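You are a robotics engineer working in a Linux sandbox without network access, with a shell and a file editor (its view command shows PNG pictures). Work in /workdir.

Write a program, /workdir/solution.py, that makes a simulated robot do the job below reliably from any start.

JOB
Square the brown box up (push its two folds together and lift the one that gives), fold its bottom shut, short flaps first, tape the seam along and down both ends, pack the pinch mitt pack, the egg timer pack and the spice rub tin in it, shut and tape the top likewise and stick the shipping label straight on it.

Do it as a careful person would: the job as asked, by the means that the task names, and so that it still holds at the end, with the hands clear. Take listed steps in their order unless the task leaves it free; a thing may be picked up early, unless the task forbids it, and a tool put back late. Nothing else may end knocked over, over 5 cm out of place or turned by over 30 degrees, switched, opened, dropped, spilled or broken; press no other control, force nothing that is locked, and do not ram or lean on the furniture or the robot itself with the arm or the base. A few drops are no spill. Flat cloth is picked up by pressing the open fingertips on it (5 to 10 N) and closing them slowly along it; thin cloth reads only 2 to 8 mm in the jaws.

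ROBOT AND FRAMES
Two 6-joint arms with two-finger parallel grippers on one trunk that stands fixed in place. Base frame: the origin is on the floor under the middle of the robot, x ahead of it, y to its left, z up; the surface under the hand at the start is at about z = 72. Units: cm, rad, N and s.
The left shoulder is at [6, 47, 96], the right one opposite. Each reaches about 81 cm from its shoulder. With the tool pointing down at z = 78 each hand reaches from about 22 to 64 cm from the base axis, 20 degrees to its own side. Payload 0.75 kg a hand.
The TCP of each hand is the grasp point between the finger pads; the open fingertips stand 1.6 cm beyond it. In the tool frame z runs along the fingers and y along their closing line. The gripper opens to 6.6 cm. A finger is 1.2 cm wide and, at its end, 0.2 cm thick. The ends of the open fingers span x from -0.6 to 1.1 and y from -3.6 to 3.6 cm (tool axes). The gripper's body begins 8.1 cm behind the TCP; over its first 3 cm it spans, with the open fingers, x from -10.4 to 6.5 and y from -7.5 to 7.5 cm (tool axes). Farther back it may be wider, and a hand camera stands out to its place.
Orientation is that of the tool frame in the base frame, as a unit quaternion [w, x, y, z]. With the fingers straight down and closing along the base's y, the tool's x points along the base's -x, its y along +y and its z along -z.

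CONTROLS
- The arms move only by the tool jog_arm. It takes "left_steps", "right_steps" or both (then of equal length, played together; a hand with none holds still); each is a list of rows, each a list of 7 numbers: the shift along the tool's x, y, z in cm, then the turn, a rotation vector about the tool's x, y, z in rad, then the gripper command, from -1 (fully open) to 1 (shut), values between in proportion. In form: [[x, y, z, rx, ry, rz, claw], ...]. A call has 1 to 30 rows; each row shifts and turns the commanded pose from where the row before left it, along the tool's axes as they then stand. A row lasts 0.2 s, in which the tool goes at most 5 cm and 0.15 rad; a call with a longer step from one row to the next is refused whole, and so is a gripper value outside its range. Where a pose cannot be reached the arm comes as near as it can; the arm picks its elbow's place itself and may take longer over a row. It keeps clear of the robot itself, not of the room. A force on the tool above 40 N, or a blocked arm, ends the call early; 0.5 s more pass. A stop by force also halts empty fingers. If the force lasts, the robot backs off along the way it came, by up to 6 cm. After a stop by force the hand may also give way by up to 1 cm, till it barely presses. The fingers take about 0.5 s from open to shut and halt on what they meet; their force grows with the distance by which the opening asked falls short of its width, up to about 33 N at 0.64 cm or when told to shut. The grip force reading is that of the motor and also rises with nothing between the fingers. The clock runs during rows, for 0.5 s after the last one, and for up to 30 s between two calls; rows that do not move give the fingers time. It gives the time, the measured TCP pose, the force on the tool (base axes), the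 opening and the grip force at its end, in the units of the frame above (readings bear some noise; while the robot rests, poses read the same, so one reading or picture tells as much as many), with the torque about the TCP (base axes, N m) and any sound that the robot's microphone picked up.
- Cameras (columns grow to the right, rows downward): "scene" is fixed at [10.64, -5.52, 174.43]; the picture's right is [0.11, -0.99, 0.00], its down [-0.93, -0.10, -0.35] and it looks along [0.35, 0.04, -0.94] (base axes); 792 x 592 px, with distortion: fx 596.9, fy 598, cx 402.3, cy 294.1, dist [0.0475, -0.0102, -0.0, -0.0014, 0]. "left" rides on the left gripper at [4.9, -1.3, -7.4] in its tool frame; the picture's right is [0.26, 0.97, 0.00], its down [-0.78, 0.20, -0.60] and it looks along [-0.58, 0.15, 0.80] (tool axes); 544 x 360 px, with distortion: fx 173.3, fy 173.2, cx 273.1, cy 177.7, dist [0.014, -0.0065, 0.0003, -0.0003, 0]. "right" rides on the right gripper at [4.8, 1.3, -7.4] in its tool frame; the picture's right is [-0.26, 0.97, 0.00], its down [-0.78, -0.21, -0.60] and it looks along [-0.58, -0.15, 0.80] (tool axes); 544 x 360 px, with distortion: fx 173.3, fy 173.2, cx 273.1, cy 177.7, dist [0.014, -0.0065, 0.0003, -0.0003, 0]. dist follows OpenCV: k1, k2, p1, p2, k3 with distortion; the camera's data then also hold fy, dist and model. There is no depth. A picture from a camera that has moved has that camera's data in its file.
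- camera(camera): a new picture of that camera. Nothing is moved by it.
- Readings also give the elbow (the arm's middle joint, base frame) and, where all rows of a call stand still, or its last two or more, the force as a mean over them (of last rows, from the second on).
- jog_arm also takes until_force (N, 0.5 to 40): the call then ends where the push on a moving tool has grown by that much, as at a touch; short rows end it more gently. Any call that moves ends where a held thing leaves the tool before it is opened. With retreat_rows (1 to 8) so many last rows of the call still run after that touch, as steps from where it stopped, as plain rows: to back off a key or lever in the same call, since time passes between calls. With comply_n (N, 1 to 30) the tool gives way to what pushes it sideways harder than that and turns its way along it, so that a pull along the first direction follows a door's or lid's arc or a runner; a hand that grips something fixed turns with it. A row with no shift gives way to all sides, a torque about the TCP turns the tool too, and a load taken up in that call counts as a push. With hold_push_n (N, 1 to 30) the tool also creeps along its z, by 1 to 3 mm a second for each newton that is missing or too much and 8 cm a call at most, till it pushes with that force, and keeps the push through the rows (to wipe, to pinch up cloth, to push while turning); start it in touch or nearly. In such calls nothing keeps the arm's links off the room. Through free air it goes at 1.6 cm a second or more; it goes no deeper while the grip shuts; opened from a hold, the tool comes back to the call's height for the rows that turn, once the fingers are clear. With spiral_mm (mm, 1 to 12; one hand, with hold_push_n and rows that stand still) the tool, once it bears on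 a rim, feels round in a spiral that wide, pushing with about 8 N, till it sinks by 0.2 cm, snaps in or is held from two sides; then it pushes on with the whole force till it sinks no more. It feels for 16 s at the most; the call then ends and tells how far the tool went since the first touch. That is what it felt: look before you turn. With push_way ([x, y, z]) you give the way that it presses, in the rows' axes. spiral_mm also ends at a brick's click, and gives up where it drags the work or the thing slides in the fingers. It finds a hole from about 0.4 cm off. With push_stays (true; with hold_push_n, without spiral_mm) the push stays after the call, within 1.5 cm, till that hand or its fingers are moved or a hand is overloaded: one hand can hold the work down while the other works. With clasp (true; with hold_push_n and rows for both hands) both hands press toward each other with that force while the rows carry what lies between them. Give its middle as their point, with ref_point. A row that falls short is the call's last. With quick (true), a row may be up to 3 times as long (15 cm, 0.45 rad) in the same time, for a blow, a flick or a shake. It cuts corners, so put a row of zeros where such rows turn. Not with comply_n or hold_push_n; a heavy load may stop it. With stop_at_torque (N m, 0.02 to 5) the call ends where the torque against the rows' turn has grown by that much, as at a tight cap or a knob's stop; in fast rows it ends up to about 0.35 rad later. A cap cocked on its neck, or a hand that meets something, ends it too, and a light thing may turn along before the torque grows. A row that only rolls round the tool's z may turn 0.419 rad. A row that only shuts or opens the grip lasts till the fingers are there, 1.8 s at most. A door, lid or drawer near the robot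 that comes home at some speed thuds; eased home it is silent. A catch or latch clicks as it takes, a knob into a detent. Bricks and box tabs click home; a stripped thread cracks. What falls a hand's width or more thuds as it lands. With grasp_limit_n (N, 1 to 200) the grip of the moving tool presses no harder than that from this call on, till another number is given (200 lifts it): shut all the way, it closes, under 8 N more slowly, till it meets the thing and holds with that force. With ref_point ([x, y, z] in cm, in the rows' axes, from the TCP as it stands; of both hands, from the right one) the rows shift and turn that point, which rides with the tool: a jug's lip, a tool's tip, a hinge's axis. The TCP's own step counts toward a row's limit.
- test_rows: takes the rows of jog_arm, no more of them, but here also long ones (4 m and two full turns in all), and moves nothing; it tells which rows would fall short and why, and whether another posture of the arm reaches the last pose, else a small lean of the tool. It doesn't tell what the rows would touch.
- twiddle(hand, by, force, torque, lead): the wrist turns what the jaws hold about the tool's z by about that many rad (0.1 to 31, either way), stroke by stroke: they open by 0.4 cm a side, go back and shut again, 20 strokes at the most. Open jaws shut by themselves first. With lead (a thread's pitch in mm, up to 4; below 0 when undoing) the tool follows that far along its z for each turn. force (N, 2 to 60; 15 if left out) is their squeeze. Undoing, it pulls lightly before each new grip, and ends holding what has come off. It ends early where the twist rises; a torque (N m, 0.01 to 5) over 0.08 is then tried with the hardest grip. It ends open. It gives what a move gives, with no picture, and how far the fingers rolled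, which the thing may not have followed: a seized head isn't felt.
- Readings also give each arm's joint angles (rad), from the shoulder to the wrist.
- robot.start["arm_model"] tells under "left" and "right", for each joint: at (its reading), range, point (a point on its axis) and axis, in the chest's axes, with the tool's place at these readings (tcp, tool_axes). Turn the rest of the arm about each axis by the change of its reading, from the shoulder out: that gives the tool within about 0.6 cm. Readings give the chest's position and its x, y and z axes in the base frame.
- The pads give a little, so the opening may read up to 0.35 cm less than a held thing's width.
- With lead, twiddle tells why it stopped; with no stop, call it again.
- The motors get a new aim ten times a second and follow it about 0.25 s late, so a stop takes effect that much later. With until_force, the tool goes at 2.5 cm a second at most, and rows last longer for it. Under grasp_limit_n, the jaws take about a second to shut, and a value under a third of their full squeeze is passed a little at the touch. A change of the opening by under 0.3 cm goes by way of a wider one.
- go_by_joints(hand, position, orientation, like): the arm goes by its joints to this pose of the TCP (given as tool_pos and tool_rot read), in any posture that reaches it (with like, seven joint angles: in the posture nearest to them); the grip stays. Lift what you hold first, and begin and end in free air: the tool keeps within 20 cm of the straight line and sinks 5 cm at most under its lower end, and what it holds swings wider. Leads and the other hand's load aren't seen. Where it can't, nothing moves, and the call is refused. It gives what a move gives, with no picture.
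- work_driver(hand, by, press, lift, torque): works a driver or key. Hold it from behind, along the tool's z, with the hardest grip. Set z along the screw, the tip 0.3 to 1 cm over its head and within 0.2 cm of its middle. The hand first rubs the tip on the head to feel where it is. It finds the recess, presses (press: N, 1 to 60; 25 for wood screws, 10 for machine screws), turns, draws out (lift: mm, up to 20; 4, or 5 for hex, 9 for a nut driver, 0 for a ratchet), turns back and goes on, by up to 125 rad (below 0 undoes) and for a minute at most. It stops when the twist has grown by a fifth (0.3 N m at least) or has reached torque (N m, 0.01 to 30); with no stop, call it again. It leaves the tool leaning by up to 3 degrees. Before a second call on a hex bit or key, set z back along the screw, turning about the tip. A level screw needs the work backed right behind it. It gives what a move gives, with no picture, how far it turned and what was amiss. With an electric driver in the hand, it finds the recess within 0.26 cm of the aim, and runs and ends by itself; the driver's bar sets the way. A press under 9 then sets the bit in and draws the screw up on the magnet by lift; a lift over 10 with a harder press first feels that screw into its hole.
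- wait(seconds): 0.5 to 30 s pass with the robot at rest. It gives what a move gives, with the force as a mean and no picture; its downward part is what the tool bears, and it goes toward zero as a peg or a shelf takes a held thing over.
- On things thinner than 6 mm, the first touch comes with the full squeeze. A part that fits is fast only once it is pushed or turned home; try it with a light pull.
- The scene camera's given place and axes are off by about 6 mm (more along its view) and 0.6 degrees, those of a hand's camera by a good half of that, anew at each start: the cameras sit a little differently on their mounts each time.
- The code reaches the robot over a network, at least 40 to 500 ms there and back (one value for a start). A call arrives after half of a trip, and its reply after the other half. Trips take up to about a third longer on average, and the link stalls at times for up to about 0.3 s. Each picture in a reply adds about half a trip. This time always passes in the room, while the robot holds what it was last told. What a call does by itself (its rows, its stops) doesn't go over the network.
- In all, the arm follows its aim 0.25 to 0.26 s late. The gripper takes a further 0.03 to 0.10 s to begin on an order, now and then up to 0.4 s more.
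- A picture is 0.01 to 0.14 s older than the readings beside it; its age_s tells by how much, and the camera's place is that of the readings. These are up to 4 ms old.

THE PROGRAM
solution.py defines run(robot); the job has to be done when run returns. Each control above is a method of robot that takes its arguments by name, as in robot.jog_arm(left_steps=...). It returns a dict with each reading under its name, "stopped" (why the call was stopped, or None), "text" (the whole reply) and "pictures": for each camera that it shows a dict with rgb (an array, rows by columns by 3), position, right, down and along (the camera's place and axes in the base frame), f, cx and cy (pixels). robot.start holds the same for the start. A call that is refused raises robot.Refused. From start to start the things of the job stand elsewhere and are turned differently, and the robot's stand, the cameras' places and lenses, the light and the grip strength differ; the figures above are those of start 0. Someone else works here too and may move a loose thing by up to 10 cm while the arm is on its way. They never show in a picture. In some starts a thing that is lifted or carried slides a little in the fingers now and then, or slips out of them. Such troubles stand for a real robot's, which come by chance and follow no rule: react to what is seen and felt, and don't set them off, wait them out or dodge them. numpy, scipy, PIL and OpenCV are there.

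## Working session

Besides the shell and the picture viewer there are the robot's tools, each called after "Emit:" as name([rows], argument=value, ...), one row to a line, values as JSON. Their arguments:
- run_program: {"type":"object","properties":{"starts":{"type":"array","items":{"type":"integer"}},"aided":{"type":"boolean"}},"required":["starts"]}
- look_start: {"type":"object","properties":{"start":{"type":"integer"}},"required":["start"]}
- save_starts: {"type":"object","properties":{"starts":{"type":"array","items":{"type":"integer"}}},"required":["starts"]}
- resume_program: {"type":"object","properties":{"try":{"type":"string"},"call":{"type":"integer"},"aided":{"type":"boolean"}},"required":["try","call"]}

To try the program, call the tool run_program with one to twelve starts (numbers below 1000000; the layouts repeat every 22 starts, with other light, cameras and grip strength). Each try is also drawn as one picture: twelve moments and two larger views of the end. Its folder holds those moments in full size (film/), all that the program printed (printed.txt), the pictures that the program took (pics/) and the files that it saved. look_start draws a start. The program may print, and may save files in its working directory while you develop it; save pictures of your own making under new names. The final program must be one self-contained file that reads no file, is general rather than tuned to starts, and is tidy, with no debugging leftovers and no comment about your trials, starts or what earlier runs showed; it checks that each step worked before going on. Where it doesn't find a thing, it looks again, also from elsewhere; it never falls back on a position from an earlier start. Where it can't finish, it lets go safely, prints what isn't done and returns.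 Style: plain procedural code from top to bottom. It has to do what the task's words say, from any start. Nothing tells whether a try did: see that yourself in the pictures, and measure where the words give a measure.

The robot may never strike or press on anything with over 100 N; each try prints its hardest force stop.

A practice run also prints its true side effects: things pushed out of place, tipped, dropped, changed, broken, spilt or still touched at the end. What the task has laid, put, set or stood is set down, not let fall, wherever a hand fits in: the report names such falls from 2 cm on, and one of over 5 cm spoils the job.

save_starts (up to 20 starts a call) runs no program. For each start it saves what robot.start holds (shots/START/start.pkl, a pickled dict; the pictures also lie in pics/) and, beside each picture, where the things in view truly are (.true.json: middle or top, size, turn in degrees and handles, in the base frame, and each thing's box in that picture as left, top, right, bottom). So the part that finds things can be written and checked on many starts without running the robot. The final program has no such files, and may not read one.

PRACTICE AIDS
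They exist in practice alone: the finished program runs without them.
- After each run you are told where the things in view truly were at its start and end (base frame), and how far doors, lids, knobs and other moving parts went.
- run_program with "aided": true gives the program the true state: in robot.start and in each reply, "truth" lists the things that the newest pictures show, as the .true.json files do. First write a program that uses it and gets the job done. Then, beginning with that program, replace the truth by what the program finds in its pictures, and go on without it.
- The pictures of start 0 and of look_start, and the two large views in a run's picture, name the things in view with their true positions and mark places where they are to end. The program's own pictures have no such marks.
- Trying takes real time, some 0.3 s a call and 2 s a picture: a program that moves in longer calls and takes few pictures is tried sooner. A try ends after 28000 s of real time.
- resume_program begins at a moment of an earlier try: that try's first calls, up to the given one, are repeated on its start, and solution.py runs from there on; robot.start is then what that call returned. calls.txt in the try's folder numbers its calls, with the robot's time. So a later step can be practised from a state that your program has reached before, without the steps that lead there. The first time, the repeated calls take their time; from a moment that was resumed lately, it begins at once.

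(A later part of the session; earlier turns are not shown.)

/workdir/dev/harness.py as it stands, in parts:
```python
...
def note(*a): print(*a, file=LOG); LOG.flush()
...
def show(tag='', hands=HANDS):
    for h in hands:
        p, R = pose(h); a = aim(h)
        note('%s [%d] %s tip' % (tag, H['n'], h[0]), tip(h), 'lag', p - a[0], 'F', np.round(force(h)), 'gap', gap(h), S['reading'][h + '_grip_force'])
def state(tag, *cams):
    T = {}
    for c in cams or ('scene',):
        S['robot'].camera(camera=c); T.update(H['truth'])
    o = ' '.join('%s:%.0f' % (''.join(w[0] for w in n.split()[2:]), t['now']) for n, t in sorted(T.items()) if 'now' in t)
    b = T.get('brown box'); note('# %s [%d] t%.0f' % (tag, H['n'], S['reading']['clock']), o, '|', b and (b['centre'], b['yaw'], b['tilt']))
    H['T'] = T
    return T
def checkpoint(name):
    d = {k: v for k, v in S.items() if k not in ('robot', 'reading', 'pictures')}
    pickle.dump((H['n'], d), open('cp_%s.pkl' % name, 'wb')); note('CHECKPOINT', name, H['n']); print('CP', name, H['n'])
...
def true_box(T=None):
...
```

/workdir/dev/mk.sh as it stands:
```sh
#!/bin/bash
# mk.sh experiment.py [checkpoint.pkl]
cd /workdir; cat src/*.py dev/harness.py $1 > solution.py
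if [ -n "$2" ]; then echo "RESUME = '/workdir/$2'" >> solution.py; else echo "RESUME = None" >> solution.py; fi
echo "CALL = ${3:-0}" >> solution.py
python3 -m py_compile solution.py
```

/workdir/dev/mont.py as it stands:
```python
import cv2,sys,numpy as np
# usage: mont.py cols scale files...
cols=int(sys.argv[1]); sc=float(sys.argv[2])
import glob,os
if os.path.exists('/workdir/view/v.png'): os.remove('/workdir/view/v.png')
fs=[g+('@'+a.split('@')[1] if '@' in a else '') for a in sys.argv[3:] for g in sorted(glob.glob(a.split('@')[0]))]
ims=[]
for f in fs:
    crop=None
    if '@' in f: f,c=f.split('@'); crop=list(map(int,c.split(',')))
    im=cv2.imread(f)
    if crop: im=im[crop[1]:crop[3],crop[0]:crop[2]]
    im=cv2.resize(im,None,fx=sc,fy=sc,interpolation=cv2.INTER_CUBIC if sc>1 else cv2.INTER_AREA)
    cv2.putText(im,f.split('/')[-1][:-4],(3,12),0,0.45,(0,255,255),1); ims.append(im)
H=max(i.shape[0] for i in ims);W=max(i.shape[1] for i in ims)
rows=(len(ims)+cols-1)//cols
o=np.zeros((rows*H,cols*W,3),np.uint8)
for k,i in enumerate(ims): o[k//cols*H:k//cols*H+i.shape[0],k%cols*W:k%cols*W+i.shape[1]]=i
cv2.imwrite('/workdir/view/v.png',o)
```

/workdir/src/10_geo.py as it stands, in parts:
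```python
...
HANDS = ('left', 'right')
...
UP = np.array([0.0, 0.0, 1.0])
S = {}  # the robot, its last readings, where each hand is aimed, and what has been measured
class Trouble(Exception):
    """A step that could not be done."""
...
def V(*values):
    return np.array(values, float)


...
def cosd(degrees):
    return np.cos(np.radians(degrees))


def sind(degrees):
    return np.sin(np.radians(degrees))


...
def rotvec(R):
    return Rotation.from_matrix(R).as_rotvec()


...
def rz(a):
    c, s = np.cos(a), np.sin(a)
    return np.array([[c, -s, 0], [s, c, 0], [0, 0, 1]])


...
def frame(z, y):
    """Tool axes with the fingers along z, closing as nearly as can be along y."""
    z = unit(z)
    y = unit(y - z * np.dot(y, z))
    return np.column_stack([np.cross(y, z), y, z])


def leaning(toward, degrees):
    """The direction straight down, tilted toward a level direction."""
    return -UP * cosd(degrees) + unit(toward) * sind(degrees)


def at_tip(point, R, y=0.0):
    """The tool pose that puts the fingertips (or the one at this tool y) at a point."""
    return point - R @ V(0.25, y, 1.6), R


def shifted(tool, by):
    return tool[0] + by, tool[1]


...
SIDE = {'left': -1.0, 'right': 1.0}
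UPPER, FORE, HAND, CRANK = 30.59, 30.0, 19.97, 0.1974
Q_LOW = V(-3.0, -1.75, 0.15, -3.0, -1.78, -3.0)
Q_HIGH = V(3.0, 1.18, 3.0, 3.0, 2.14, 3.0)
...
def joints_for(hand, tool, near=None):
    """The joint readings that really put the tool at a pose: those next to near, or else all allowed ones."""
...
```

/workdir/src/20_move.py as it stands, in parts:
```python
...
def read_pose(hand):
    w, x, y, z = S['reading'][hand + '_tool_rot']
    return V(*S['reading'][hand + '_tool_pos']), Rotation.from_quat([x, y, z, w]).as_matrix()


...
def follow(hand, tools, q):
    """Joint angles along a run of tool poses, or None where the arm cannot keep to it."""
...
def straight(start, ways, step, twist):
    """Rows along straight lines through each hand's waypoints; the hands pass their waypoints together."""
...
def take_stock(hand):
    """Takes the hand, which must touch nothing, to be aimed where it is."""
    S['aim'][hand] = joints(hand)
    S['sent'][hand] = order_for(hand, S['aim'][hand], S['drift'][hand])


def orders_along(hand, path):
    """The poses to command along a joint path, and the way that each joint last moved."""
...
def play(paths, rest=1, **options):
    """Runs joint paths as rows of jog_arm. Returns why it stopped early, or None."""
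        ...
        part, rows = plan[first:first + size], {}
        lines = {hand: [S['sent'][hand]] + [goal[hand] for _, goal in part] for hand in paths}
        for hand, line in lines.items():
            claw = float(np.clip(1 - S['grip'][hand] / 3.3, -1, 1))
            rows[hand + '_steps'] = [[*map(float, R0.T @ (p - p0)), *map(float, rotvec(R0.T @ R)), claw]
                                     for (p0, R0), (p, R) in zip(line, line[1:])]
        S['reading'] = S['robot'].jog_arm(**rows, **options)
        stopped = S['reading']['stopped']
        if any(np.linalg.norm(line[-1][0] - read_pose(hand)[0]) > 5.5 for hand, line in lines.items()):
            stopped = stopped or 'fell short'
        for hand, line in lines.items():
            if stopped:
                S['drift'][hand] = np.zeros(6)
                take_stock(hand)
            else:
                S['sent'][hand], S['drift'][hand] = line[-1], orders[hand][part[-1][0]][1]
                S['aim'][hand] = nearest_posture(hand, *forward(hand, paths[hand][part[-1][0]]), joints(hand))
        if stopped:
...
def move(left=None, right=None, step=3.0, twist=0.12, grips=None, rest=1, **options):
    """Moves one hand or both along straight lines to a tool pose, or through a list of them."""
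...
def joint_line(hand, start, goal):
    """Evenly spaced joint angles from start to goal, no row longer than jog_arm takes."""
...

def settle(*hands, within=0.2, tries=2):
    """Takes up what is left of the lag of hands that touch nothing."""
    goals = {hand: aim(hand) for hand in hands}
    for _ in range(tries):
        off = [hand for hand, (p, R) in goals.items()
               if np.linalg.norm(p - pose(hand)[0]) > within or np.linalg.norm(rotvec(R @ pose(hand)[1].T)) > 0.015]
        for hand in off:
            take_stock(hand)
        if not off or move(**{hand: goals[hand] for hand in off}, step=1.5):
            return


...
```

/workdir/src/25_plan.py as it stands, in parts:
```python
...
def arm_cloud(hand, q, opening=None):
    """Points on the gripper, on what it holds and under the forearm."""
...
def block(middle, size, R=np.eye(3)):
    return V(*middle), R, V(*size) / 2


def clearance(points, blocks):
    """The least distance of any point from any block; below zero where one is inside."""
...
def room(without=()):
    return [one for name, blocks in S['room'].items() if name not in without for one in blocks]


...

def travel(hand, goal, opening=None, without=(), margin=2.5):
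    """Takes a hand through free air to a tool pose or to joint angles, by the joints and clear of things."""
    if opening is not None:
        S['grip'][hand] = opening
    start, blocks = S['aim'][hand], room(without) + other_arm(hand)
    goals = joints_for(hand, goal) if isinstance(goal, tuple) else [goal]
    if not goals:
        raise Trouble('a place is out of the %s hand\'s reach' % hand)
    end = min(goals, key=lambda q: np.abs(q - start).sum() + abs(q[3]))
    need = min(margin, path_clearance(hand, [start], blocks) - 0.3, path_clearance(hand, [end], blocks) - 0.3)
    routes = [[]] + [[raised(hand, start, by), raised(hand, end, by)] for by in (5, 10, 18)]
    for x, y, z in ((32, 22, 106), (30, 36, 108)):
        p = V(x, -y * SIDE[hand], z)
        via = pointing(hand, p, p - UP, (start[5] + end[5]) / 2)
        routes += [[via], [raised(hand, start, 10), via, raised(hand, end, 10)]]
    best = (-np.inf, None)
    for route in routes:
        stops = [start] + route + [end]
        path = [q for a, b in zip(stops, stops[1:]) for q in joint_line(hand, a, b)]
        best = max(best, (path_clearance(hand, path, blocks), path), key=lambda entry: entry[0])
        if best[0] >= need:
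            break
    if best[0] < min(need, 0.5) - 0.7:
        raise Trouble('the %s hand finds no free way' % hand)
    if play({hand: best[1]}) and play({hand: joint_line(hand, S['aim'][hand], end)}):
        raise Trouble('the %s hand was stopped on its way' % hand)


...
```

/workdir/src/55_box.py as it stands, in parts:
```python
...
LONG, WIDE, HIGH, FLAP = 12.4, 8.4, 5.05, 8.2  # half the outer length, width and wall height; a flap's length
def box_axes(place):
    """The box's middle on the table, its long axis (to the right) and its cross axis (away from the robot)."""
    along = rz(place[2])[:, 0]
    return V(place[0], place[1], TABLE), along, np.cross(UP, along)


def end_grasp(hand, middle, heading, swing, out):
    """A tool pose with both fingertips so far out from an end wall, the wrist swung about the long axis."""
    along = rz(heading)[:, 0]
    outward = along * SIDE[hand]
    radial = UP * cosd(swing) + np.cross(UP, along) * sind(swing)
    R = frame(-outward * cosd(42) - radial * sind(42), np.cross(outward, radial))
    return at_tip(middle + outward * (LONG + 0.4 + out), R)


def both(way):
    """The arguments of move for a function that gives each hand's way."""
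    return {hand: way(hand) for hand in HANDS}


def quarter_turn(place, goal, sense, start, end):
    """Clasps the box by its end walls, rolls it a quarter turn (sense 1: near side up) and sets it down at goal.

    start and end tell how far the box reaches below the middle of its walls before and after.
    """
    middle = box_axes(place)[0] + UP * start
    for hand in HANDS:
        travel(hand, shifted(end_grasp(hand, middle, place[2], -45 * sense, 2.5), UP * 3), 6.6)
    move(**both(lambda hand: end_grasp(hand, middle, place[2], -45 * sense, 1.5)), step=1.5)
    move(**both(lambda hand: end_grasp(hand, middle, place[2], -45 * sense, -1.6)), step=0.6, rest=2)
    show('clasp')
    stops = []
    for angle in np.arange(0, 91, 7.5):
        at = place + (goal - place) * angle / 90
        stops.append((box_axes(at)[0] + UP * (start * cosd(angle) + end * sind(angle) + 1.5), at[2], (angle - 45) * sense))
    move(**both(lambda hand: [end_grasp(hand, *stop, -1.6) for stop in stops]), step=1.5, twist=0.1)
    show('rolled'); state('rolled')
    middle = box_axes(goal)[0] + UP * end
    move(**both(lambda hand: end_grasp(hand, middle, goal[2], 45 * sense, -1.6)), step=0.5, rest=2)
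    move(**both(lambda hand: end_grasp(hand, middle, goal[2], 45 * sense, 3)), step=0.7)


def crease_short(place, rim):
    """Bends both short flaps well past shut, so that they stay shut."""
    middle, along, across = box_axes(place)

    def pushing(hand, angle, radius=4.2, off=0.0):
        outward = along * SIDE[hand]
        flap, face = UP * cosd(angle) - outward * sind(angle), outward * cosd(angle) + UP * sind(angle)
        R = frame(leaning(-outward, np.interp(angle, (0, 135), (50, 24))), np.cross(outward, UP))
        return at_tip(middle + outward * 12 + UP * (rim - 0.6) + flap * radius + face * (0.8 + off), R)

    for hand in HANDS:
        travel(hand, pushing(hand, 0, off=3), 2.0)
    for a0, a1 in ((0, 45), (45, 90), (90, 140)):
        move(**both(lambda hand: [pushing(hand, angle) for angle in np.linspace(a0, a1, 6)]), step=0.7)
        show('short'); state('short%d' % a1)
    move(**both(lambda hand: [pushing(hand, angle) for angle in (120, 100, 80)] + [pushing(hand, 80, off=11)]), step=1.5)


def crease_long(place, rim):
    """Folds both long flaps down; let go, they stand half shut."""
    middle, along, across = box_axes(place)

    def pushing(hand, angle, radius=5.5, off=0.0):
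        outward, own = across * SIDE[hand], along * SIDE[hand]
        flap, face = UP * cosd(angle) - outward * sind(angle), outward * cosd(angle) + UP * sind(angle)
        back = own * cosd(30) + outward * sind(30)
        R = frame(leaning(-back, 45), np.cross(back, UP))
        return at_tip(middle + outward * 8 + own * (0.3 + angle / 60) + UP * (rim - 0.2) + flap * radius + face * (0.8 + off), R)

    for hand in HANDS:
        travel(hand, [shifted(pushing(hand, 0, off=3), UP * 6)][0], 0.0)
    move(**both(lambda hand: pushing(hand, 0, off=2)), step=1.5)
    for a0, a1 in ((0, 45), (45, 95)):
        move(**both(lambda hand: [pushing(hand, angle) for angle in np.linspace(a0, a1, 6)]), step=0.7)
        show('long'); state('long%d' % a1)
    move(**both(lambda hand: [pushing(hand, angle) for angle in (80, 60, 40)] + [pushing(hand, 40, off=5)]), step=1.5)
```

```bash
cd /workdir && python3 - <<'E'
import re
p='src/20_move.py'; s=open(p).read()
s=s.replace("""        if any(np.linalg.norm(line[-1][0] - read_pose(hand)[0]) > 5.5 for hand, line in lines.items()):
""","""        if 'out of reach' in S['reading']['text']:
""")
s=s.replace('''def settle(''','''def run_joints(hand, path):
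    """Runs one hand's joint path; a stretch where the wrist is nearly straight is left to go_by_joints."""
    bends = np.abs([q[4] for q in path])
    straight_wrist = np.flatnonzero(bends < 0.3)
    if not len(straight_wrist):
        return play({hand: path})
    first = straight_wrist[0]
    last = min([i for i in range(first, len(path)) if bends[i] >= 0.3] + [len(path) - 1])
    stopped = play({hand: path[:first] or [S['aim'][hand]]}, rest=0)
    if stopped:
        return stopped
    (p, R), drift = orders_along(hand, path[first:last + 1])[-1]
    S['reading'] = S['robot'].go_by_joints(hand=hand, position=p.tolist(), like=np.insert(path[last], 2, 0).tolist(),
                                           orientation=np.roll(Rotation.from_matrix(R).as_quat(), 1).tolist())
    S['aim'][hand], S['sent'][hand], S['drift'][hand] = path[last], (p, R), drift
    if S['reading']['stopped']:
        take_stock(hand)
        return S['reading']['stopped']
    return run_joints(hand, path[last + 1:]) if path[last + 1:] else None


def settle(''')
open(p,'w').write(s)
p='src/25_plan.py'; s=open(p).read()
s=s.replace("""    if play({hand: best[1]}) and play({hand: joint_line(hand, S['aim'][hand], end)}):""","""    if run_joints(hand, best[1]) and run_joints(hand, joint_line(hand, S['aim'][hand], end)):""")
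s=s.replace('''def travel(''','''def ease(hand, way, blocks=(), opening=None):
    """How easily an arm follows a list of tool poses (below 0: not at all), and from which joint angles."""
    rows = [way[0]] + straight({hand: way[0]}, {hand: way}, 3.0, 0.12)[hand]
    best = (-np.inf, None)
    for q in joints_for(hand, way[0]):
        path = follow(hand, rows, q)
        if path is not None:
            path = np.array(path)
            spare = np.minimum(path - Q_LOW, Q_HIGH - path).min(0)
            score = min(1, np.abs(path[:, 4]).min() / 0.45, spare.min() / 0.2, (path[:, 2].min() - CRANK) / 0.4)
            if blocks:
                score = min(score, clearance(np.vstack([arm_cloud(hand, q, opening) for q in path]), blocks) / 2)
            best = max(best, (score - 0.02 * np.abs(path[:, 3]).mean(), q), key=lambda entry: entry[0])
    return best


def choose(hand, way_for, options, without=(), opening=None):
    """The option whose way the arm follows best, earlier ones preferred, and the joint angles to begin from."""
    best, blocks = (0, None, None), room(without)
    for option in options:
        score, q = ease(hand, way_for(option), blocks, opening)
        if score > best[0] + (0.05 if best[2] is not None else 0):
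            best = score, option, q
        if score > 0.9:
            break
    note('   choose', hand, best[:2])
    if best[2] is None:
        raise Trouble('the %s hand has no way to do the next step' % hand)
    return best[1:]


def travel(''')
open(p,'w').write(s)
p='src/55_box.py'; s=open(p).read()
i=s.index('def crease_long')
s=s[:i]+'''def crease_long(place, rim):
    """Folds both long flaps down; let go, they stand half shut."""
    middle, along, across = box_axes(place)

    def pushing(hand, style, angle, radius=5.5, off=0.0):
        outward, own = across * SIDE[hand], along * SIDE[hand]
        flap, face = UP * cosd(angle) - outward * sind(angle), outward * cosd(angle) + UP * sind(angle)
        back = own * cosd(style[0]) + outward * sind(style[0])
        R = frame(leaning(-back, style[1]), np.cross(back, UP))
        return at_tip(middle + outward * 8 + own * (0.3 + angle / 60) + UP * (rim - 0.2) + flap * radius + face * (0.8 + off), R)

    def way(hand, style):
        return [shifted(pushing(hand, style, 0, off=3), UP * 5), pushing(hand, style, 0, off=2)] + [pushing(hand, style, angle) for angle in range(0, 101, 10)]

    styles = {}
    for hand in HANDS:
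        styles[hand], q = choose(hand, lambda style: way(hand, style), [(a, b) for b in (48, 40, 56) for a in (20, 10, 0)], ['box'], 0)
        travel(hand, q, 0.0)
    for a0, a1 in ((1, 8), (8, 13)):
        move(**both(lambda hand: way(hand, styles[hand])[a0:a1]), step=0.7)
        show('long'); state('long%d' % a1)
    move(**both(lambda hand: [pushing(hand, styles[hand], angle) for angle in (80, 60, 40)] + [pushing(hand, styles[hand], 40, off=5)]), step=1.5)
'''
open(p,'w').write(s)
E
cat > dev/e13.py <<'E'
def experiment():
    state('0'); place = true_box()
    crease_long(place, 18.3); state('long'); place = true_box(); checkpoint('long')
E
dev/mk.sh dev/e13.py runs/025_start3/cp_short.pkl
```

```text
(no output)
```

Emit:
resume_program(try="025_start3", call=97, aided=true)

```text
start 3: the program ran to its end; ended at 193 s after 4 calls; force stops 1, the hardest at 44 N; side effects: none; picture: runs/026_start3/film.png
truly, at the start (base frame, cm): brown box middle [39.9, -10.8, 72.2], turned -73.0 degrees; pinch mitt pack middle [47.4, 15.0, 74.4], turned 37.0 degrees; brown box inside top [35.6, -12.2, 80.3], turned -73.0 degrees; egg timer pack middle [41.5, 21.8, 74.2], turned 41.0 degrees; spice rub tin middle [35.5, 28.8, 74.4], turned 41.0 degrees; shipping label middle [66.6, 18.4, 79.5], turned -83.0 degrees; brown box left bottom flap middle [30.3, -9.6, 72.8], turned to 0.0 degrees (shut 90.0, open 0.0); prize tray middle [41.5, 21.8, 72.4], turned 41.0 degrees; brown box left wall middle [38.7, -7.0, 72.8], turned to 2.0 degrees (shut 90.0, open 0.0); brown box front bottom flap middle [31.2, -13.6, 72.2], turned to 0.0 degrees (shut 90.0, open 0.0); brown box left top flap middle [47.0, -4.4, 72.8], turned to 0.0 degrees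 (shut 90.0, open 0.0); brown box front top flap middle [48.6, -8.1, 72.2], turned to 0.0 degrees (shut 90.0, open 0.0); brown box back bottom flap middle [35.9, -28.8, 73.1], turned to 0.0 degrees (shut 90.0, open 0.0); brown box back wall middle [44.7, -26.1, 73.1], turned to 178.0 degrees (shut 90.0, open 0.0); brown box back top flap middle [53.4, -23.4, 73.1], turned to 0.0 degrees (shut 90.0, open 0.0); brown box right bottom flap middle [37.5, -32.5, 72.5], turned to -0.0 degrees (shut 90.0, open 0.0)
truly, at the end (base frame, cm): brown box middle [36.5, -15.9, 85.1], turned -75.0 degrees; pinch mitt pack middle [47.5, 17.2, 74.4], turned 39.0 degrees; brown box inside top [44.4, -13.8, 89.6], turned -75.0 degrees; egg timer pack middle [41.4, 23.8, 74.2], turned 42.0 degrees; spice rub tin middle [35.2, 30.6, 74.4], turned 42.0 degrees; shipping label middle [66.6, 18.4, 79.5], turned -83.0 degrees; brown box front bottom flap middle [36.4, -15.9, 94.3], turned to -1.5 degrees (shut 90.0, open 0.0); brown box right bottom flap middle [47.3, -24.1, 93.2], turned to 33.7 degrees (shut 90.0, open 0.0); brown box left bottom flap middle [41.8, -4.7, 93.4], turned to 28.6 degrees (shut 90.0, open 0.0); brown box back bottom flap middle [53.1, -13.2, 94.3], turned to -6.5 degrees (shut 90.0, open 0.0); brown box left wall middle [41.5, -2.8, 85.1], turned to 84.1 degrees (shut 90.0, open 0.0); brown box right wall middle [47.7, -26.4, 85.1], turned to 84.1 degrees (shut 90.0, open 0.0); brown box front top flap middle [36.4, -15.9, 76.0], turned to -1.1 degrees (shut 90.0, open 0.0); brown box back wall middle [52.7, -13.3, 85.1], turned to 95.9 degrees (shut 90.0, open 0.0); brown box left top flap middle [41.5, -2.7, 76.4], turned to -1.2 degrees (shut 90.0, open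 0.0); brown box right top flap middle [47.7, -26.4, 76.4], turned to 0.3 degrees (shut 90.0, open 0.0)
truly, parts that move: brown box left bottom flap turns from 90 (shut) to 0 (open) degrees: 0 at the start, 0 to 55.6 on the way, 28.6 at the end; brown box left wall turns from 90 (shut) to 0 (open) degrees: 2 at the start, 2 to 91.4 on the way, 84.1 at the end; brown box front bottom flap turns from 90 (shut) to 0 (open) degrees: 0 at the start, -10 to 0.9 on the way, -1.5 at the end; brown box left top flap turns from 90 (shut) to 0 (open) degrees: 0 at the start, -1.2 to 1.3 on the way, -1.2 at the end; brown box front top flap turns from 90 (shut) to 0 (open) degrees: 0 at the start, -3.7 to 12.8 on the way, -1.1 at the end; brown box back bottom flap turns from 90 (shut) to 0 (open) degrees: 0 at the start, -12.7 to 0 on the way, -6.5 at the end; brown box back wall turns from 90 (shut) to 0 (open) degrees: 178 at the start, 88.6 to 178 on the way, 95.9 at the end; brown box back top flap turns from 90 (shut) to 0 (open) degrees: 0 at the start, -0.3 to 10.7 on the way, 1.2 at the end
 crease_long(place, 18.3); state('long'); place = true_box(); checkpoint('long')
    ~~~~~~~~~~~^^^^^^^^^^^^^
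  File "solution.py", line 860, in crease_long
    styles[hand], q = choose(hand, lambda style: way(hand, style), [(a, b) for b in (48, 40, 56) for a in (20, 10, 0)], ['box'], 0)
                      ~~~~~~^^^^^^^^^^^^^^^^^^^^^^^^^^^^^^^^^^^^^^^^^^^^^^^^^^^^^^^^^^^^^^^^^^^^^^^^^^^^^^^^^^^^^^^^^^^^^^^^^^^^^^^
  File "solution.py", line 461, in choose
    raise Trouble('the %s hand has no way to do the next step' % hand)
<run_path>.Trouble: the right hand has no way to do the next step
```

```bash
cd /workdir && dev/L 200; python3 dev/mont.py 4 0.7 "runs/026_start3/*_scene.png@100,0,700,520"
```

```text
runs/026_start3
# 0 [98] t186 bbf:-6 bw:96 fbf:-2 ftf:-1 lbf:29 ltf:-1 lw:84 rbf:34 rtf:0 rw:84 | ([36.5, -15.9, 85.1], -75.0, 90)
   true box [ 44.6 -14.6  85.1] -75.3 dz 0.0
   choose left (np.float64(0.9889739919869891), (20, 48))
   choose right (0, None)
Traceback (most recent call last):
  File "solution.py", line 907, in run
    experiment()
    ~~~~~~~~~~^^
  File "solution.py", line 921, in experiment
    crease_long(place, 18.3); state('long'); place = true_box(); checkpoint('long')
    ~~~~~~~~~~~^^^^^^^^^^^^^
  File "solution.py", line 860, in crease_long
    styles[hand], q = choose(hand, lambda style: way(hand, style), [(a, b) for b in (48, 40, 56) for a in (20, 10, 0)], ['box'], 0)
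                      ~~~~~~^^^^^^^^^^^^^^^^^^^^^^^^^^^^^^^^^^^^^^^^^^^^^^^^^^^^^^^^^^^^^^^^^^^^^^^^^^^^^^^^^^^^^^^^^^^^^^^^^^^^^^^
  File "solution.py", line 461, in choose
    raise Trouble('the %s hand has no way to do the next step' % hand)
<run_path>.Trouble: the right hand has no way to do the next step
```

View /workdir/view/v.png

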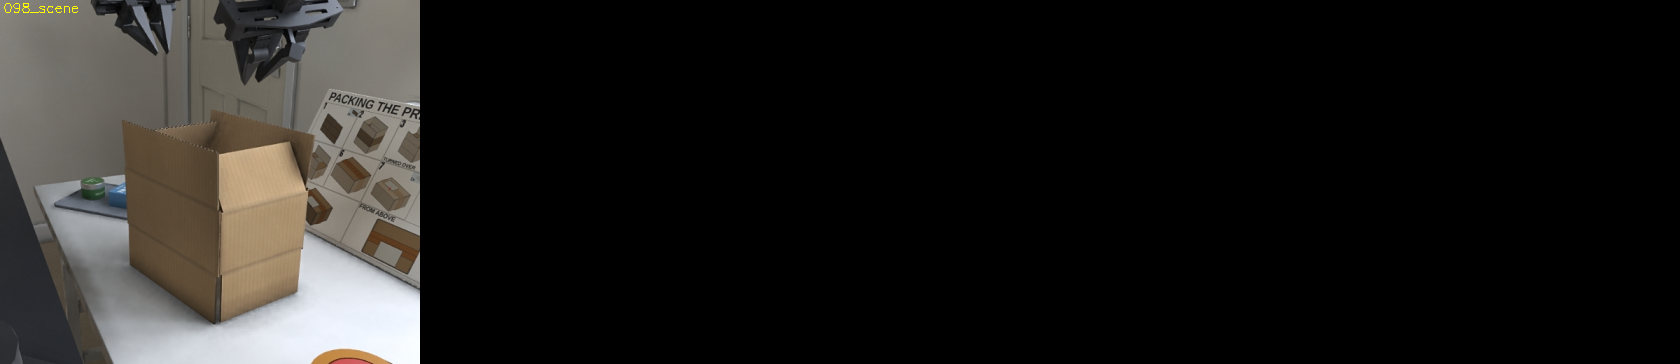

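```bash
cd /workdir && python3 - <<'E'
p='src/55_box.py'; s=open(p).read()
i=s.index('def end_grasp'); j=s.index('def crease_short')
s=s[:i]+'''def both(way):
    """The arguments of move for a function that gives each hand's way."""
    return {hand: way(hand) for hand in HANDS}


def end_grasp(hand, style, middle, heading, swing, out):
    """A tool pose with both fingertips so far out from an end wall, the wrist swung about the long axis."""
    lean, offset, side = style
    along = rz(heading)[:, 0]
    outward = along * SIDE[hand]
    radial = UP * cosd(swing + offset) + np.cross(UP, along) * sind(swing + offset)
    R = frame(-outward * cosd(lean) - radial * sind(lean), side * np.cross(radial, outward))
    return at_tip(middle + outward * (LONG + 0.4 + out), R)


def quarter_turn(place, goal, sense, start, end):
    """Clasps the box by its end walls, rolls it a quarter turn (sense 1: near side up) and sets it down at goal.

    start and end tell how far the box reaches below the middle of its walls before and after.
    """
    first, last = (box_axes(place)[0] + UP * start, place[2], -45 * sense), (box_axes(goal)[0] + UP * end, goal[2], 45 * sense)
    stops = [(*first, 2.0), (*first, -1.3)]
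    for angle in np.arange(0, 91, 10):
        at = place + (goal - place) * angle / 90
        stops.append((box_axes(at)[0] + UP * (start * cosd(angle) + end * sind(angle) + 3), at[2], (angle - 45) * sense, -1.3))
    stops += [(*last, -1.3), (*last, 2.5)]
    ways = {}
    for hand in HANDS:
        def way(style):
            return [end_grasp(hand, style, *stop) for stop in stops]
        style, q = choose(hand, way, [(lean, offset, side) for lean in (40, 32, 24) for offset in (0, -12, 12) for side in (1, -1)], ['box'], 6.6)
        travel(hand, q, 6.6)
        ways[hand] = way(style)
    settle(*HANDS)
    for i, j, step in ((1, 2, 0.6), (2, 3, 1), (3, 6, 1.5), (6, 9, 1.5), (9, 12, 1.5), (12, 13, 0.6), (13, 14, 0.6)):
        move(**both(lambda hand: ways[hand][i:j]), step=step, twist=0.1)
        show('turn'); state('turn%d' % j); true_box()


'''+s[j:]
s=s.replace("np.cross(outward, UP))\n        return at_tip(middle + outward * 12","np.cross(UP, outward))\n        return at_tip(middle + outward * 12") if 0 else s
open(p,'w').write(s)
p='dev/harness.py'; s=open(p).read()
s=s.replace("'lag', p - a[0], 'F'","'lag', p - a[0], np.round(np.degrees(rotvec(R @ a[1].T))), 'F'")
open(p,'w').write(s)
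E
cat > dev/e12.py <<'E'
def experiment():
    for h in HANDS: take_stock(h)
    state('0'); place = true_box(); goal = V(37, -13, -np.pi / 2)
    S['room']['box'] = [block((*place[:2], 80.4), (24.8, 26.4, 16.8), rz(place[2]))]
    S['room']['tray'] = [block((41.4, 23.9, 74), (13, 25, 5), rz(np.radians(43)))]
    S['room']['gun'] = [block((42.2, -50.3, 75), (30.7, 12.5, 5.8), rz(np.radians(-7)))]
    quarter_turn(place, goal, 1, WIDE, HIGH + FLAP); checkpoint('stood')
E
dev/mk.sh dev/e12.py runs/015_start3/cp_open.pkl 77
```

```text
(no output)
```

Emit:
resume_program(try="017_start3", call=77, aided=true)

```text
start 3: the program ran to its end; ended at 176 s after 21 calls; force stops 0; side effects: none; picture: runs/027_start3/film.png
truly, at the start (base frame, cm): brown box middle [39.9, -10.8, 72.2], turned -73.0 degrees; pinch mitt pack middle [47.4, 15.0, 74.4], turned 37.0 degrees; brown box inside top [35.6, -12.2, 80.3], turned -73.0 degrees; egg timer pack middle [41.5, 21.8, 74.2], turned 41.0 degrees; spice rub tin middle [35.5, 28.8, 74.4], turned 41.0 degrees; shipping label middle [66.6, 18.4, 79.5], turned -83.0 degrees; brown box left bottom flap middle [30.3, -9.6, 72.8], turned to 0.0 degrees (shut 90.0, open 0.0); prize tray middle [41.5, 21.8, 72.4], turned 41.0 degrees; brown box left wall middle [38.7, -7.0, 72.8], turned to 2.0 degrees (shut 90.0, open 0.0); brown box front bottom flap middle [31.2, -13.6, 72.2], turned to 0.0 degrees (shut 90.0, open 0.0); brown box left top flap middle [47.0, -4.4, 72.8], turned to 0.0 degrees (shut 90.0, open 0.0); brown box front top flap middle [48.6, -8.1, 72.2], turned to 0.0 degrees (shut 90.0, open 0.0); brown box back bottom flap middle [35.9, -28.8, 73.1], turned to 0.0 degrees (shut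 90.0, open 0.0); brown box back wall middle [44.7, -26.1, 73.1], turned to 178.0 degrees (shut 90.0, open 0.0); brown box back top flap middle [53.4, -23.4, 73.1], turned to 0.0 degrees (shut 90.0, open 0.0); brown box right bottom flap middle [37.5, -32.5, 72.5], turned to -0.0 degrees (shut 90.0, open 0.0)
truly, at the end (base frame, cm): brown box middle [28.0, -13.2, 85.1], turned -91.0 degrees; pinch mitt pack middle [47.5, 17.2, 74.4], turned 39.0 degrees; egg timer pack middle [41.4, 23.8, 74.2], turned 42.0 degrees; spice rub tin middle [35.2, 30.6, 74.4], turned 42.0 degrees; shipping label middle [66.6, 18.4, 79.5], turned -83.0 degrees; brown box left wall middle [36.4, -1.0, 85.1], turned to 91.2 degrees (shut 90.0, open 0.0); brown box right wall middle [36.0, -25.4, 85.1], turned to 91.2 degrees (shut 90.0, open 0.0); brown box left bottom flap middle [36.4, -1.0, 93.9], turned to 0.0 degrees (shut 90.0, open 0.0); brown box right bottom flap middle [35.9, -25.4, 93.9], turned to -0.0 degrees (shut 90.0, open 0.0); brown box left top flap middle [36.4, -1.1, 76.4], turned to 1.2 degrees (shut 90.0, open 0.0); brown box right top flap middle [35.9, -25.4, 76.4], turned to -0.1 degrees (shut 90.0, open 0.0); brown box back wall middle [44.4, -13.2, 85.1], turned to 88.8 degrees (shut 90.0, open 0.0); brown box back bottom flap middle [44.4, -13.2, 94.3], turned to 0.0 degrees (shut 90.0, open 0.0); brown box back top flap middle [44.4, -13.2, 76.0], turned to -0.0 degrees (shut 90.0, open 0.0); brown box front bottom flap middle [28.1, -13.2, 94.3], turned to 0.9 degrees (shut 90.0, open 0.0); brown box front top flap middle [28.0, -13.2, 76.0], turned to 0.2 degrees (shut 90.0, open 0.0)
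truly, parts that move: brown box left bottom flap turns from 90 (shut) to 0 (open) degrees: 0 at the start, 0 to 0 on the way, 0 at the end; brown box left wall turns from 90 (shut) to 0 (open) degrees: 2 at the start, 2 to 92.3 on the way, 91.2 at the end; brown box front bottom flap turns from 90 (shut) to 0 (open) degrees: 0 at the start, 0 to 0.9 on the way, 0.9 at the end; brown box left top flap turns from 90 (shut) to 0 (open) degrees: 0 at the start, 0 to 1.3 on the way, 1.2 at the end; brown box front top flap turns from 90 (shut) to 0 (open) degrees: 0 at the start, 0 to 0.2 on the way, 0.2 at the end; brown box back bottom flap turns from 90 (shut) to 0 (open) degrees: 0 at the start, 0 to 0 on the way, 0 at the end; brown box back wall turns from 90 (shut) to 0 (open) degrees: 178 at the start, 87.7 to 178 on the way, 88.8 at the end; brown box back top flap turns from 90 (shut) to 0 (open) degrees: 0 at the start, -0.3 to 6.7 on the way, -0 at the end
CP stood 98
```

```bash
cd /workdir && dev/L 200; python3 dev/mont.py 4 0.7 "runs/027_start3/*_scene.png@100,0,700,520"
```

```text
runs/027_start3
# 0 [78] t141 bbf:0 btf:-0 bw:89 fbf:1 lbf:0 ltf:1 lw:91 rbf:-0 rtf:-0 rw:91 | ([40.6, -6.5, 72.2], -76.0, 0)
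   true box [40.55 -6.35 80.4 ] -76.5 dz 0.0
   choose left (np.float64(0.9505686820859917), (32, 0, -1))
   choose right (np.float64(0.9753959467243921), (40, 0, 1))
turn [85] l tip [38.24  5.47 80.35] lag [ 0.37  0.62 -0.04] [0. 0. 1.] F [-9. 16. 11.] gap 6.53 0.0
turn [85] r tip [ 44.64 -19.11  80.42] lag [ 1.34 -1.56  0.02] [ 0. -0. -2.] F [-4. -9.  0.] gap 6.55 0.0
# turn2 [86] t159 bbf:0 btf:-0 bw:93 fbf:1 ftf:0 lbf:0 ltf:1 lw:87 rbf:-0 rtf:-0 rw:87 | ([41.2, -6.8, 72.2], -76.0, 0)
   true box [41.35 -7.2  80.35] -75.5 dz -0.1
turn [87] l tip [38.3   5.59 82.41] lag [ 0.43  0.72 -0.96] [1. 0. 1.] F [  4.   0. -14.] gap 6.6 0.0
turn [87] r tip [ 44.5  -18.95  83.16] lag [ 1.21 -1.41 -0.23] [-0. -0. -2.] F [ 10.  -3. -11.] gap 6.61 0.1
# turn3 [88] t161 bbf:0 btf:-0 bw:92 fbf:1 ftf:0 lbf:0 ltf:1 lw:88 rbf:-0 rtf:-0 rw:88 | ([40.8, -7.0, 74.4], -76.0, 4)
   true box [41.45 -6.95 82.6 ] -76.0 dz 0.6
turn [89] l tip [38.14  3.65 88.38] lag [ 0.56  0.83 -0.5 ] [ 1. -0.  0.] F [ 0.  4. -8.] gap 6.6 0.0
turn [89] r tip [ 42.3  -21.42  88.48] lag [ 1.09 -1.49 -0.41] [-1. -1. -2.] F [ 0. -5. -9.] gap 6.61 0.1
# turn6 [90] t164 bbf:0 btf:-0 bw:91 fbf:1 lbf:0 ltf:1 lw:89 rbf:-0 rtf:-0 rw:89 | ([35.5, -9.7, 81.6], -81.0, 35)
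   true box [40.2  -9.15 88.25] -81.5 dz -0.1
turn [91] l tip [38.07  1.61 90.16] lag [ 0.77  0.91 -0.49] [ 1. -1.  0.] F [-11.  14.   2.] gap 6.59 0.0
turn [91] r tip [ 40.03 -23.74  90.36] lag [ 0.92 -1.49 -0.3 ] [-0. -1. -1.] F [-10.  -9.  -0.] gap 6.61 0.0
# turn9 [92] t167 bbf:0 btf:-0 bw:89 fbf:1 lbf:0 ltf:1 lw:91 rbf:-0 rtf:-0 rw:91 | ([30.3, -12.0, 88.1], -87.0, 81)
   true box [ 38.4  -11.35  89.4 ] -86.7 dz 0.2
turn [93] l tip [38.16 -0.35 87.88] lag [ 1.13  1.16 -0.35] [ 0. -1.  1.] F [-11.  14.   4.] gap 6.6 0.0
turn [93] r tip [ 37.65 -25.72  87.92] lag [ 0.65 -1.22 -0.32] [-0. -1.  0.] F [-11.  -8.   2.] gap 6.55 0.0
# turn12 [94] t170 bbf:0 btf:0 bw:88 fbf:1 lbf:0 ltf:1 lw:92 rbf:-0 rtf:-0 rw:92 | ([29.2, -13.2, 90.8], -92.0, 114)
   true box [ 36.65 -13.2   87.5 ] -92.1 dz 0.2
turn [95] l tip [38.24 -0.48 85.4 ] lag [1.22 1.04 0.14] [-0. -0.  1.] F [-9. 14.  5.] gap 6.6 0.0
turn [95] r tip [ 37.96 -25.84  85.15] lag [ 0.94 -1.35 -0.1 ] [ 0. -1. -1.] F [-2. -9.  5.] gap 6.59 0.1
# turn13 [96] t172 bbf:0 btf:-0 bw:88 ftf:0 lbf:0 ltf:1 lw:92 rbf:-0 rtf:-0 rw:92 | ([29.3, -13.4, 86.4], -92.0, 94)
   true box [ 37.5 -13.3  85.8] -91.9 dz 0.2
turn [97] l tip [36.99  2.15 85.01] lag [-0.01 -0.15 -0.24] [ 0.  0. -0.] F [11. -8. -9.] gap 6.6 0.0
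turn [97] r tip [ 37.18 -28.38  85.28] lag [ 0.18 -0.09  0.03] [ 0. -0.  0.] F [ 8.  1. -8.] gap 6.58 0.1
# turn14 [98] t175 bbf:0 btf:-0 bw:89 fbf:1 lbf:0 ltf:1 lw:91 rbf:-0 rtf:-0 rw:91 | ([28.0, -13.2, 85.1], -91.0, 90)
   true box [ 36.2 -13.2  85.1] -90.9 dz 0.0
CHECKPOINT stood 98
```

View /workdir/view/v.png

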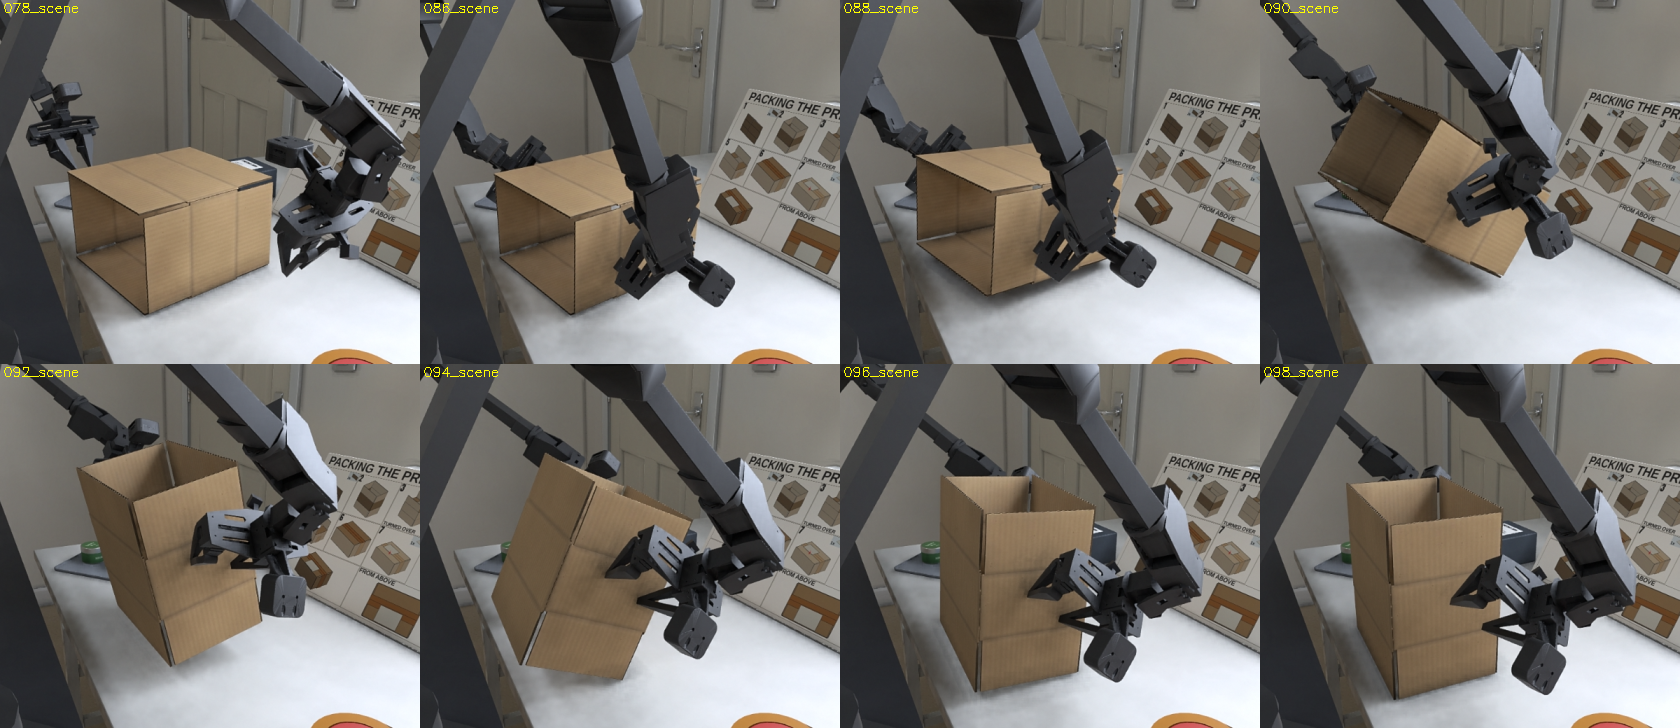

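```bash
cd /workdir && python3 - <<'E'
p='src/55_box.py'; s=open(p).read()
i=s.index('def quarter_turn'); j=s.index('def crease_short')
s=s[:i]+'''def quarter_turn(place, goal, start, end, near, low=0.0):
    """Clasps the box by its end walls, lets it swing near side up as it rises, and sets it down at goal.

    start and end tell how far the box reaches below the middle of its walls before and after; the fingertips
    are that much nearer and lower than this middle, so that the box hangs straight under them.
    """
    def stop(angle, lift, out):
        at = place + (goal - place) * angle / 90
        middle, _, across = box_axes(at)
        height = (start - low) * cosd(angle) + (end + near) * sind(angle)
        return middle - across * np.interp(angle, (0, 90), (near, low)) + UP * (height + lift), at[2], SW * (angle - 45), out

    top = np.hypot(start - low, end + near) - end - near + 1.5
    stops = [stop(0, 0, 2), stop(0, 0, -1.3)] + [stop(angle, 1.5, -1.3) for angle in range(10, 61, 10)]
    stops += [stop(90, top, -1.3), stop(90, -0.2, -1.3), stop(90, -0.2, 2.5)]
    ways = {}
    for hand in HANDS:
        def way(style):
            return [end_grasp(hand, style, *stop) for stop in stops]
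        style, q = choose(hand, way, [(lean, offset, side) for lean in (40, 32, 24) for offset in (0, -12, 12) for side in (1, -1)], ['box'], 0)
        travel(hand, q, 0)
        ways[hand] = way(style)
    settle(*HANDS)
    for i, j, step in ((1, 2, 0.6), (2, 5, 1), (5, 8, 1), (8, 9, 1), (9, 10, 0.6), (10, 11, 0.6)):
        move(**both(lambda hand: ways[hand][i:j]), step=step, twist=0.1)
        show('turn'); state('turn%d' % j); true_box()


'''+s[j:]
open(p,'w').write(s)
E
sed -i 's/quarter_turn(place, goal, 1, WIDE, HIGH + FLAP)/quarter_turn(place, goal, WIDE, HIGH + FLAP, 3.3)/' dev/e12.py; echo "SW = 0" >> dev/e12.py
dev/mk.sh dev/e12.py runs/015_start3/cp_open.pkl 77
```

```text
(no output)
```

Emit:
resume_program(try="017_start3", call=77, aided=true)

```text
start 3: the program ran to its end; ended at 175 s after 19 calls; force stops 0; side effects: none; picture: runs/028_start3/film.png
truly, at the start (base frame, cm): brown box middle [39.9, -10.8, 72.2], turned -73.0 degrees; pinch mitt pack middle [47.4, 15.0, 74.4], turned 37.0 degrees; brown box inside top [35.6, -12.2, 80.3], turned -73.0 degrees; egg timer pack middle [41.5, 21.8, 74.2], turned 41.0 degrees; spice rub tin middle [35.5, 28.8, 74.4], turned 41.0 degrees; shipping label middle [66.6, 18.4, 79.5], turned -83.0 degrees; brown box left bottom flap middle [30.3, -9.6, 72.8], turned to 0.0 degrees (shut 90.0, open 0.0); prize tray middle [41.5, 21.8, 72.4], turned 41.0 degrees; brown box left wall middle [38.7, -7.0, 72.8], turned to 2.0 degrees (shut 90.0, open 0.0); brown box front bottom flap middle [31.2, -13.6, 72.2], turned to 0.0 degrees (shut 90.0, open 0.0); brown box left top flap middle [47.0, -4.4, 72.8], turned to 0.0 degrees (shut 90.0, open 0.0); brown box front top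 flap middle [48.6, -8.1, 72.2], turned to 0.0 degrees (shut 90.0, open 0.0); brown box back bottom flap middle [35.9, -28.8, 73.1], turned to 0.0 degrees (shut 90.0, open 0.0); brown box back wall middle [44.7, -26.1, 73.1], turned to 178.0 degrees (shut 90.0, open 0.0); brown box back top flap middle [53.4, -23.4, 73.1], turned to 0.0 degrees (shut 90.0, open 0.0); brown box right bottom flap middle [37.5, -32.5, 72.5], turned to -0.0 degrees (shut 90.0, open 0.0)
truly, at the end (base frame, cm): brown box middle [32.1, -13.1, 85.1], turned -68.0 degrees; pinch mitt pack middle [47.4, 17.4, 74.4], turned 39.0 degrees; egg timer pack middle [41.4, 24.0, 74.2], turned 42.0 degrees; spice rub tin middle [35.1, 30.8, 74.4], turned 42.0 degrees; shipping label middle [66.6, 18.4, 79.5], turned -83.0 degrees; brown box left wall middle [35.8, -2.4, 85.1], turned to 63.3 degrees (shut 90.0, open 0.0); brown box left bottom flap middle [35.8, -2.5, 93.9], turned to 0.8 degrees (shut 90.0, open 0.0); brown box right wall middle [44.7, -25.1, 85.1], turned to 63.3 degrees (shut 90.0, open 0.0); brown box right bottom flap middle [44.6, -25.1, 93.9], turned to 0.3 degrees (shut 90.0, open 0.0); brown box left top flap middle [35.8, -2.5, 76.4], turned to 1.3 degrees (shut 90.0, open 0.0); brown box right top flap middle [44.6, -25.1, 76.4], turned to -0.0 degrees (shut 90.0, open 0.0); brown box front bottom flap middle [32.1, -13.1, 94.3], turned to 0.9 degrees (shut 90.0, open 0.0); brown box back wall middle [48.4, -14.3, 85.1], turned to 116.7 degrees (shut 90.0, open 0.0); brown box back bottom flap middle [48.4, -14.3, 94.3], turned to 0.0 degrees (shut 90.0, open 0.0); brown box front top flap middle [32.0, -13.2, 76.0], turned to -1.0 degrees (shut 90.0, open 0.0); brown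 box back top flap middle [48.3, -14.4, 76.0], turned to 1.1 degrees (shut 90.0, open 0.0)
truly, parts that move: brown box left bottom flap turns from 90 (shut) to 0 (open) degrees: 0 at the start, 0 to 0.8 on the way, 0.8 at the end; brown box left wall turns from 90 (shut) to 0 (open) degrees: 2 at the start, 2 to 91.4 on the way, 63.3 at the end; brown box front bottom flap turns from 90 (shut) to 0 (open) degrees: 0 at the start, 0 to 0.9 on the way, 0.9 at the end; brown box left top flap turns from 90 (shut) to 0 (open) degrees: 0 at the start, 0 to 1.7 on the way, 1.3 at the end; brown box front top flap turns from 90 (shut) to 0 (open) degrees: 0 at the start, -1 to 0.9 on the way, -1 at the end; brown box back bottom flap turns from 90 (shut) to 0 (open) degrees: 0 at the start, 0 to 0 on the way, 0 at the end; brown box back wall turns from 90 (shut) to 0 (open) degrees: 178 at the start, 88.6 to 178 on the way, 116.7 at the end; brown box back top flap turns from 90 (shut) to 0 (open) degrees: 0 at the start, -0.3 to 1.1 on the way, 1.1 at the end
CP stood 96
```

```bash
cd /workdir && dev/L 200
```

```text
runs/028_start3
# 0 [78] t141 bbf:0 btf:-0 bw:89 fbf:1 lbf:0 ltf:1 lw:91 rbf:-0 rtf:-0 rw:91 | ([40.6, -6.5, 72.2], -76.0, 0)
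   true box [40.55 -6.35 80.4 ] -76.5 dz 0.0
   choose left (np.float64(0.9102172791681477), (40, 0, 1))
   choose right (np.float64(0.979080138727953), (40, 0, 1))
turn [85] l tip [34.99  4.34 80.28] lag [ 0.32  0.27 -0.11] [0. 0. 1.] F [-7. 10.  3.] gap 0.01 18.6
turn [85] r tip [ 40.55 -19.09  79.95] lag [ 0.5  -0.79 -0.44] [-0.  0. -1.] F [-8. -6.  4.] gap 0.01 18.8
# turn2 [86] t160 bbf:0 btf:-0 bw:118 fbf:1 ftf:0 lbf:0 ltf:2 lw:62 rbf:-0 rtf:-0 rw:62 | ([39.9, -5.4, 74.5], -79.0, 11)
   true box [40.5  -7.65 82.35] -79.4 dz 4.3
turn [87] l tip [35.41  2.44 88.96] lag [ 0.02 -0.01 -0.08] [0. 0. 0.] F [ 1. -1. -9.] gap 0.01 19.0
turn [87] r tip [ 39.12 -20.45  88.78] lag [ 0.12 -0.17 -0.26] [-0.  0. -0.] F [12.  4. -7.] gap 0.01 19.2
# turn5 [88] t164 bbf:0 bw:123 fbf:1 ftf:0 lbf:0 ltf:2 lw:57 rbf:0 rtf:-0 rw:57 | ([35.6, -7.0, 82.3], -70.0, 44)
   true box [41.4  -9.   87.65] -70.7 dz 2.3
turn [89] l tip [36.25  0.53 91.86] lag [ 0.07 -0.07 -0.16] [ 1. -0.  0.] F [-9.  8. -0.] gap 0.01 18.9
turn [89] r tip [ 38.03 -22.39  91.81] lag [ 0.04 -0.06 -0.22] [-0.  0. -0.] F [12.  2. -3.] gap 0.01 18.8
# turn8 [90] t166 bbf:0 btf:-0 bw:117 fbf:1 ftf:1 lbf:0 ltf:1 lw:63 rbf:0 rtf:-0 rw:63 | ([31.4, -11.5, 86.7], -63.0, 95)
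   true box [ 39.5  -11.45  86.  ] -63.5 dz -0.4
turn [91] l tip [37.13 -1.52 91.99] lag [ 0.11 -0.03 -0.06] [ 0. -0.  1.] F [-9.  9.  0.] gap 0.01 19.3
turn [91] r tip [ 37.07 -24.53  91.83] lag [ 0.08 -0.02 -0.22] [-0.  0.  0.] F [13.  2. -4.] gap 0.01 19.0
# turn9 [92] t168 bbf:0 bw:117 fbf:1 ftf:1 lbf:0 ltf:1 lw:63 rbf:0 rtf:-0 rw:63 | ([31.4, -13.1, 86.5], -68.0, 94)
   true box [ 39.5 -13.7  85.9] -68.3 dz -0.4
turn [93] l tip [37.22 -1.64 88.46] lag [ 0.22 -0.14  0.11] [0. 0. 0.] F [ 2. -1.  4.] gap 0.01 18.8
turn [93] r tip [ 37.09 -24.63  88.13] lag [ 0.08 -0.13 -0.22] [-0. -0. -0.] F [ 2. -1.  5.] gap 0.01 18.8
# turn10 [94] t171 bbf:0 bw:117 fbf:1 ftf:-1 lbf:1 ltf:1 lw:63 rbf:0 rtf:-0 rw:63 | ([32.1, -13.1, 85.1], -68.0, 90)
   true box [ 40.25 -13.75  85.1 ] -68.6 dz 0.0
turn [95] l tip [36.95  1.88 88.51] lag [-0.06 -0.42  0.15] [-0.  0.  0.] F [10. -9. -6.] gap 0.01 19.4
turn [95] r tip [ 37.05 -28.36  88.05] lag [ 0.05 -0.06 -0.29] [-0. -0. -0.] F [10.  2. -5.] gap 0.01 18.9
# turn11 [96] t174 bbf:0 bw:117 fbf:1 ftf:-1 lbf:1 ltf:1 lw:63 rbf:0 rtf:-0 rw:63 | ([32.1, -13.1, 85.1], -68.0, 90)
   true box [ 40.25 -13.75  85.1 ] -68.6 dz 0.0
CHECKPOINT stood 96
```

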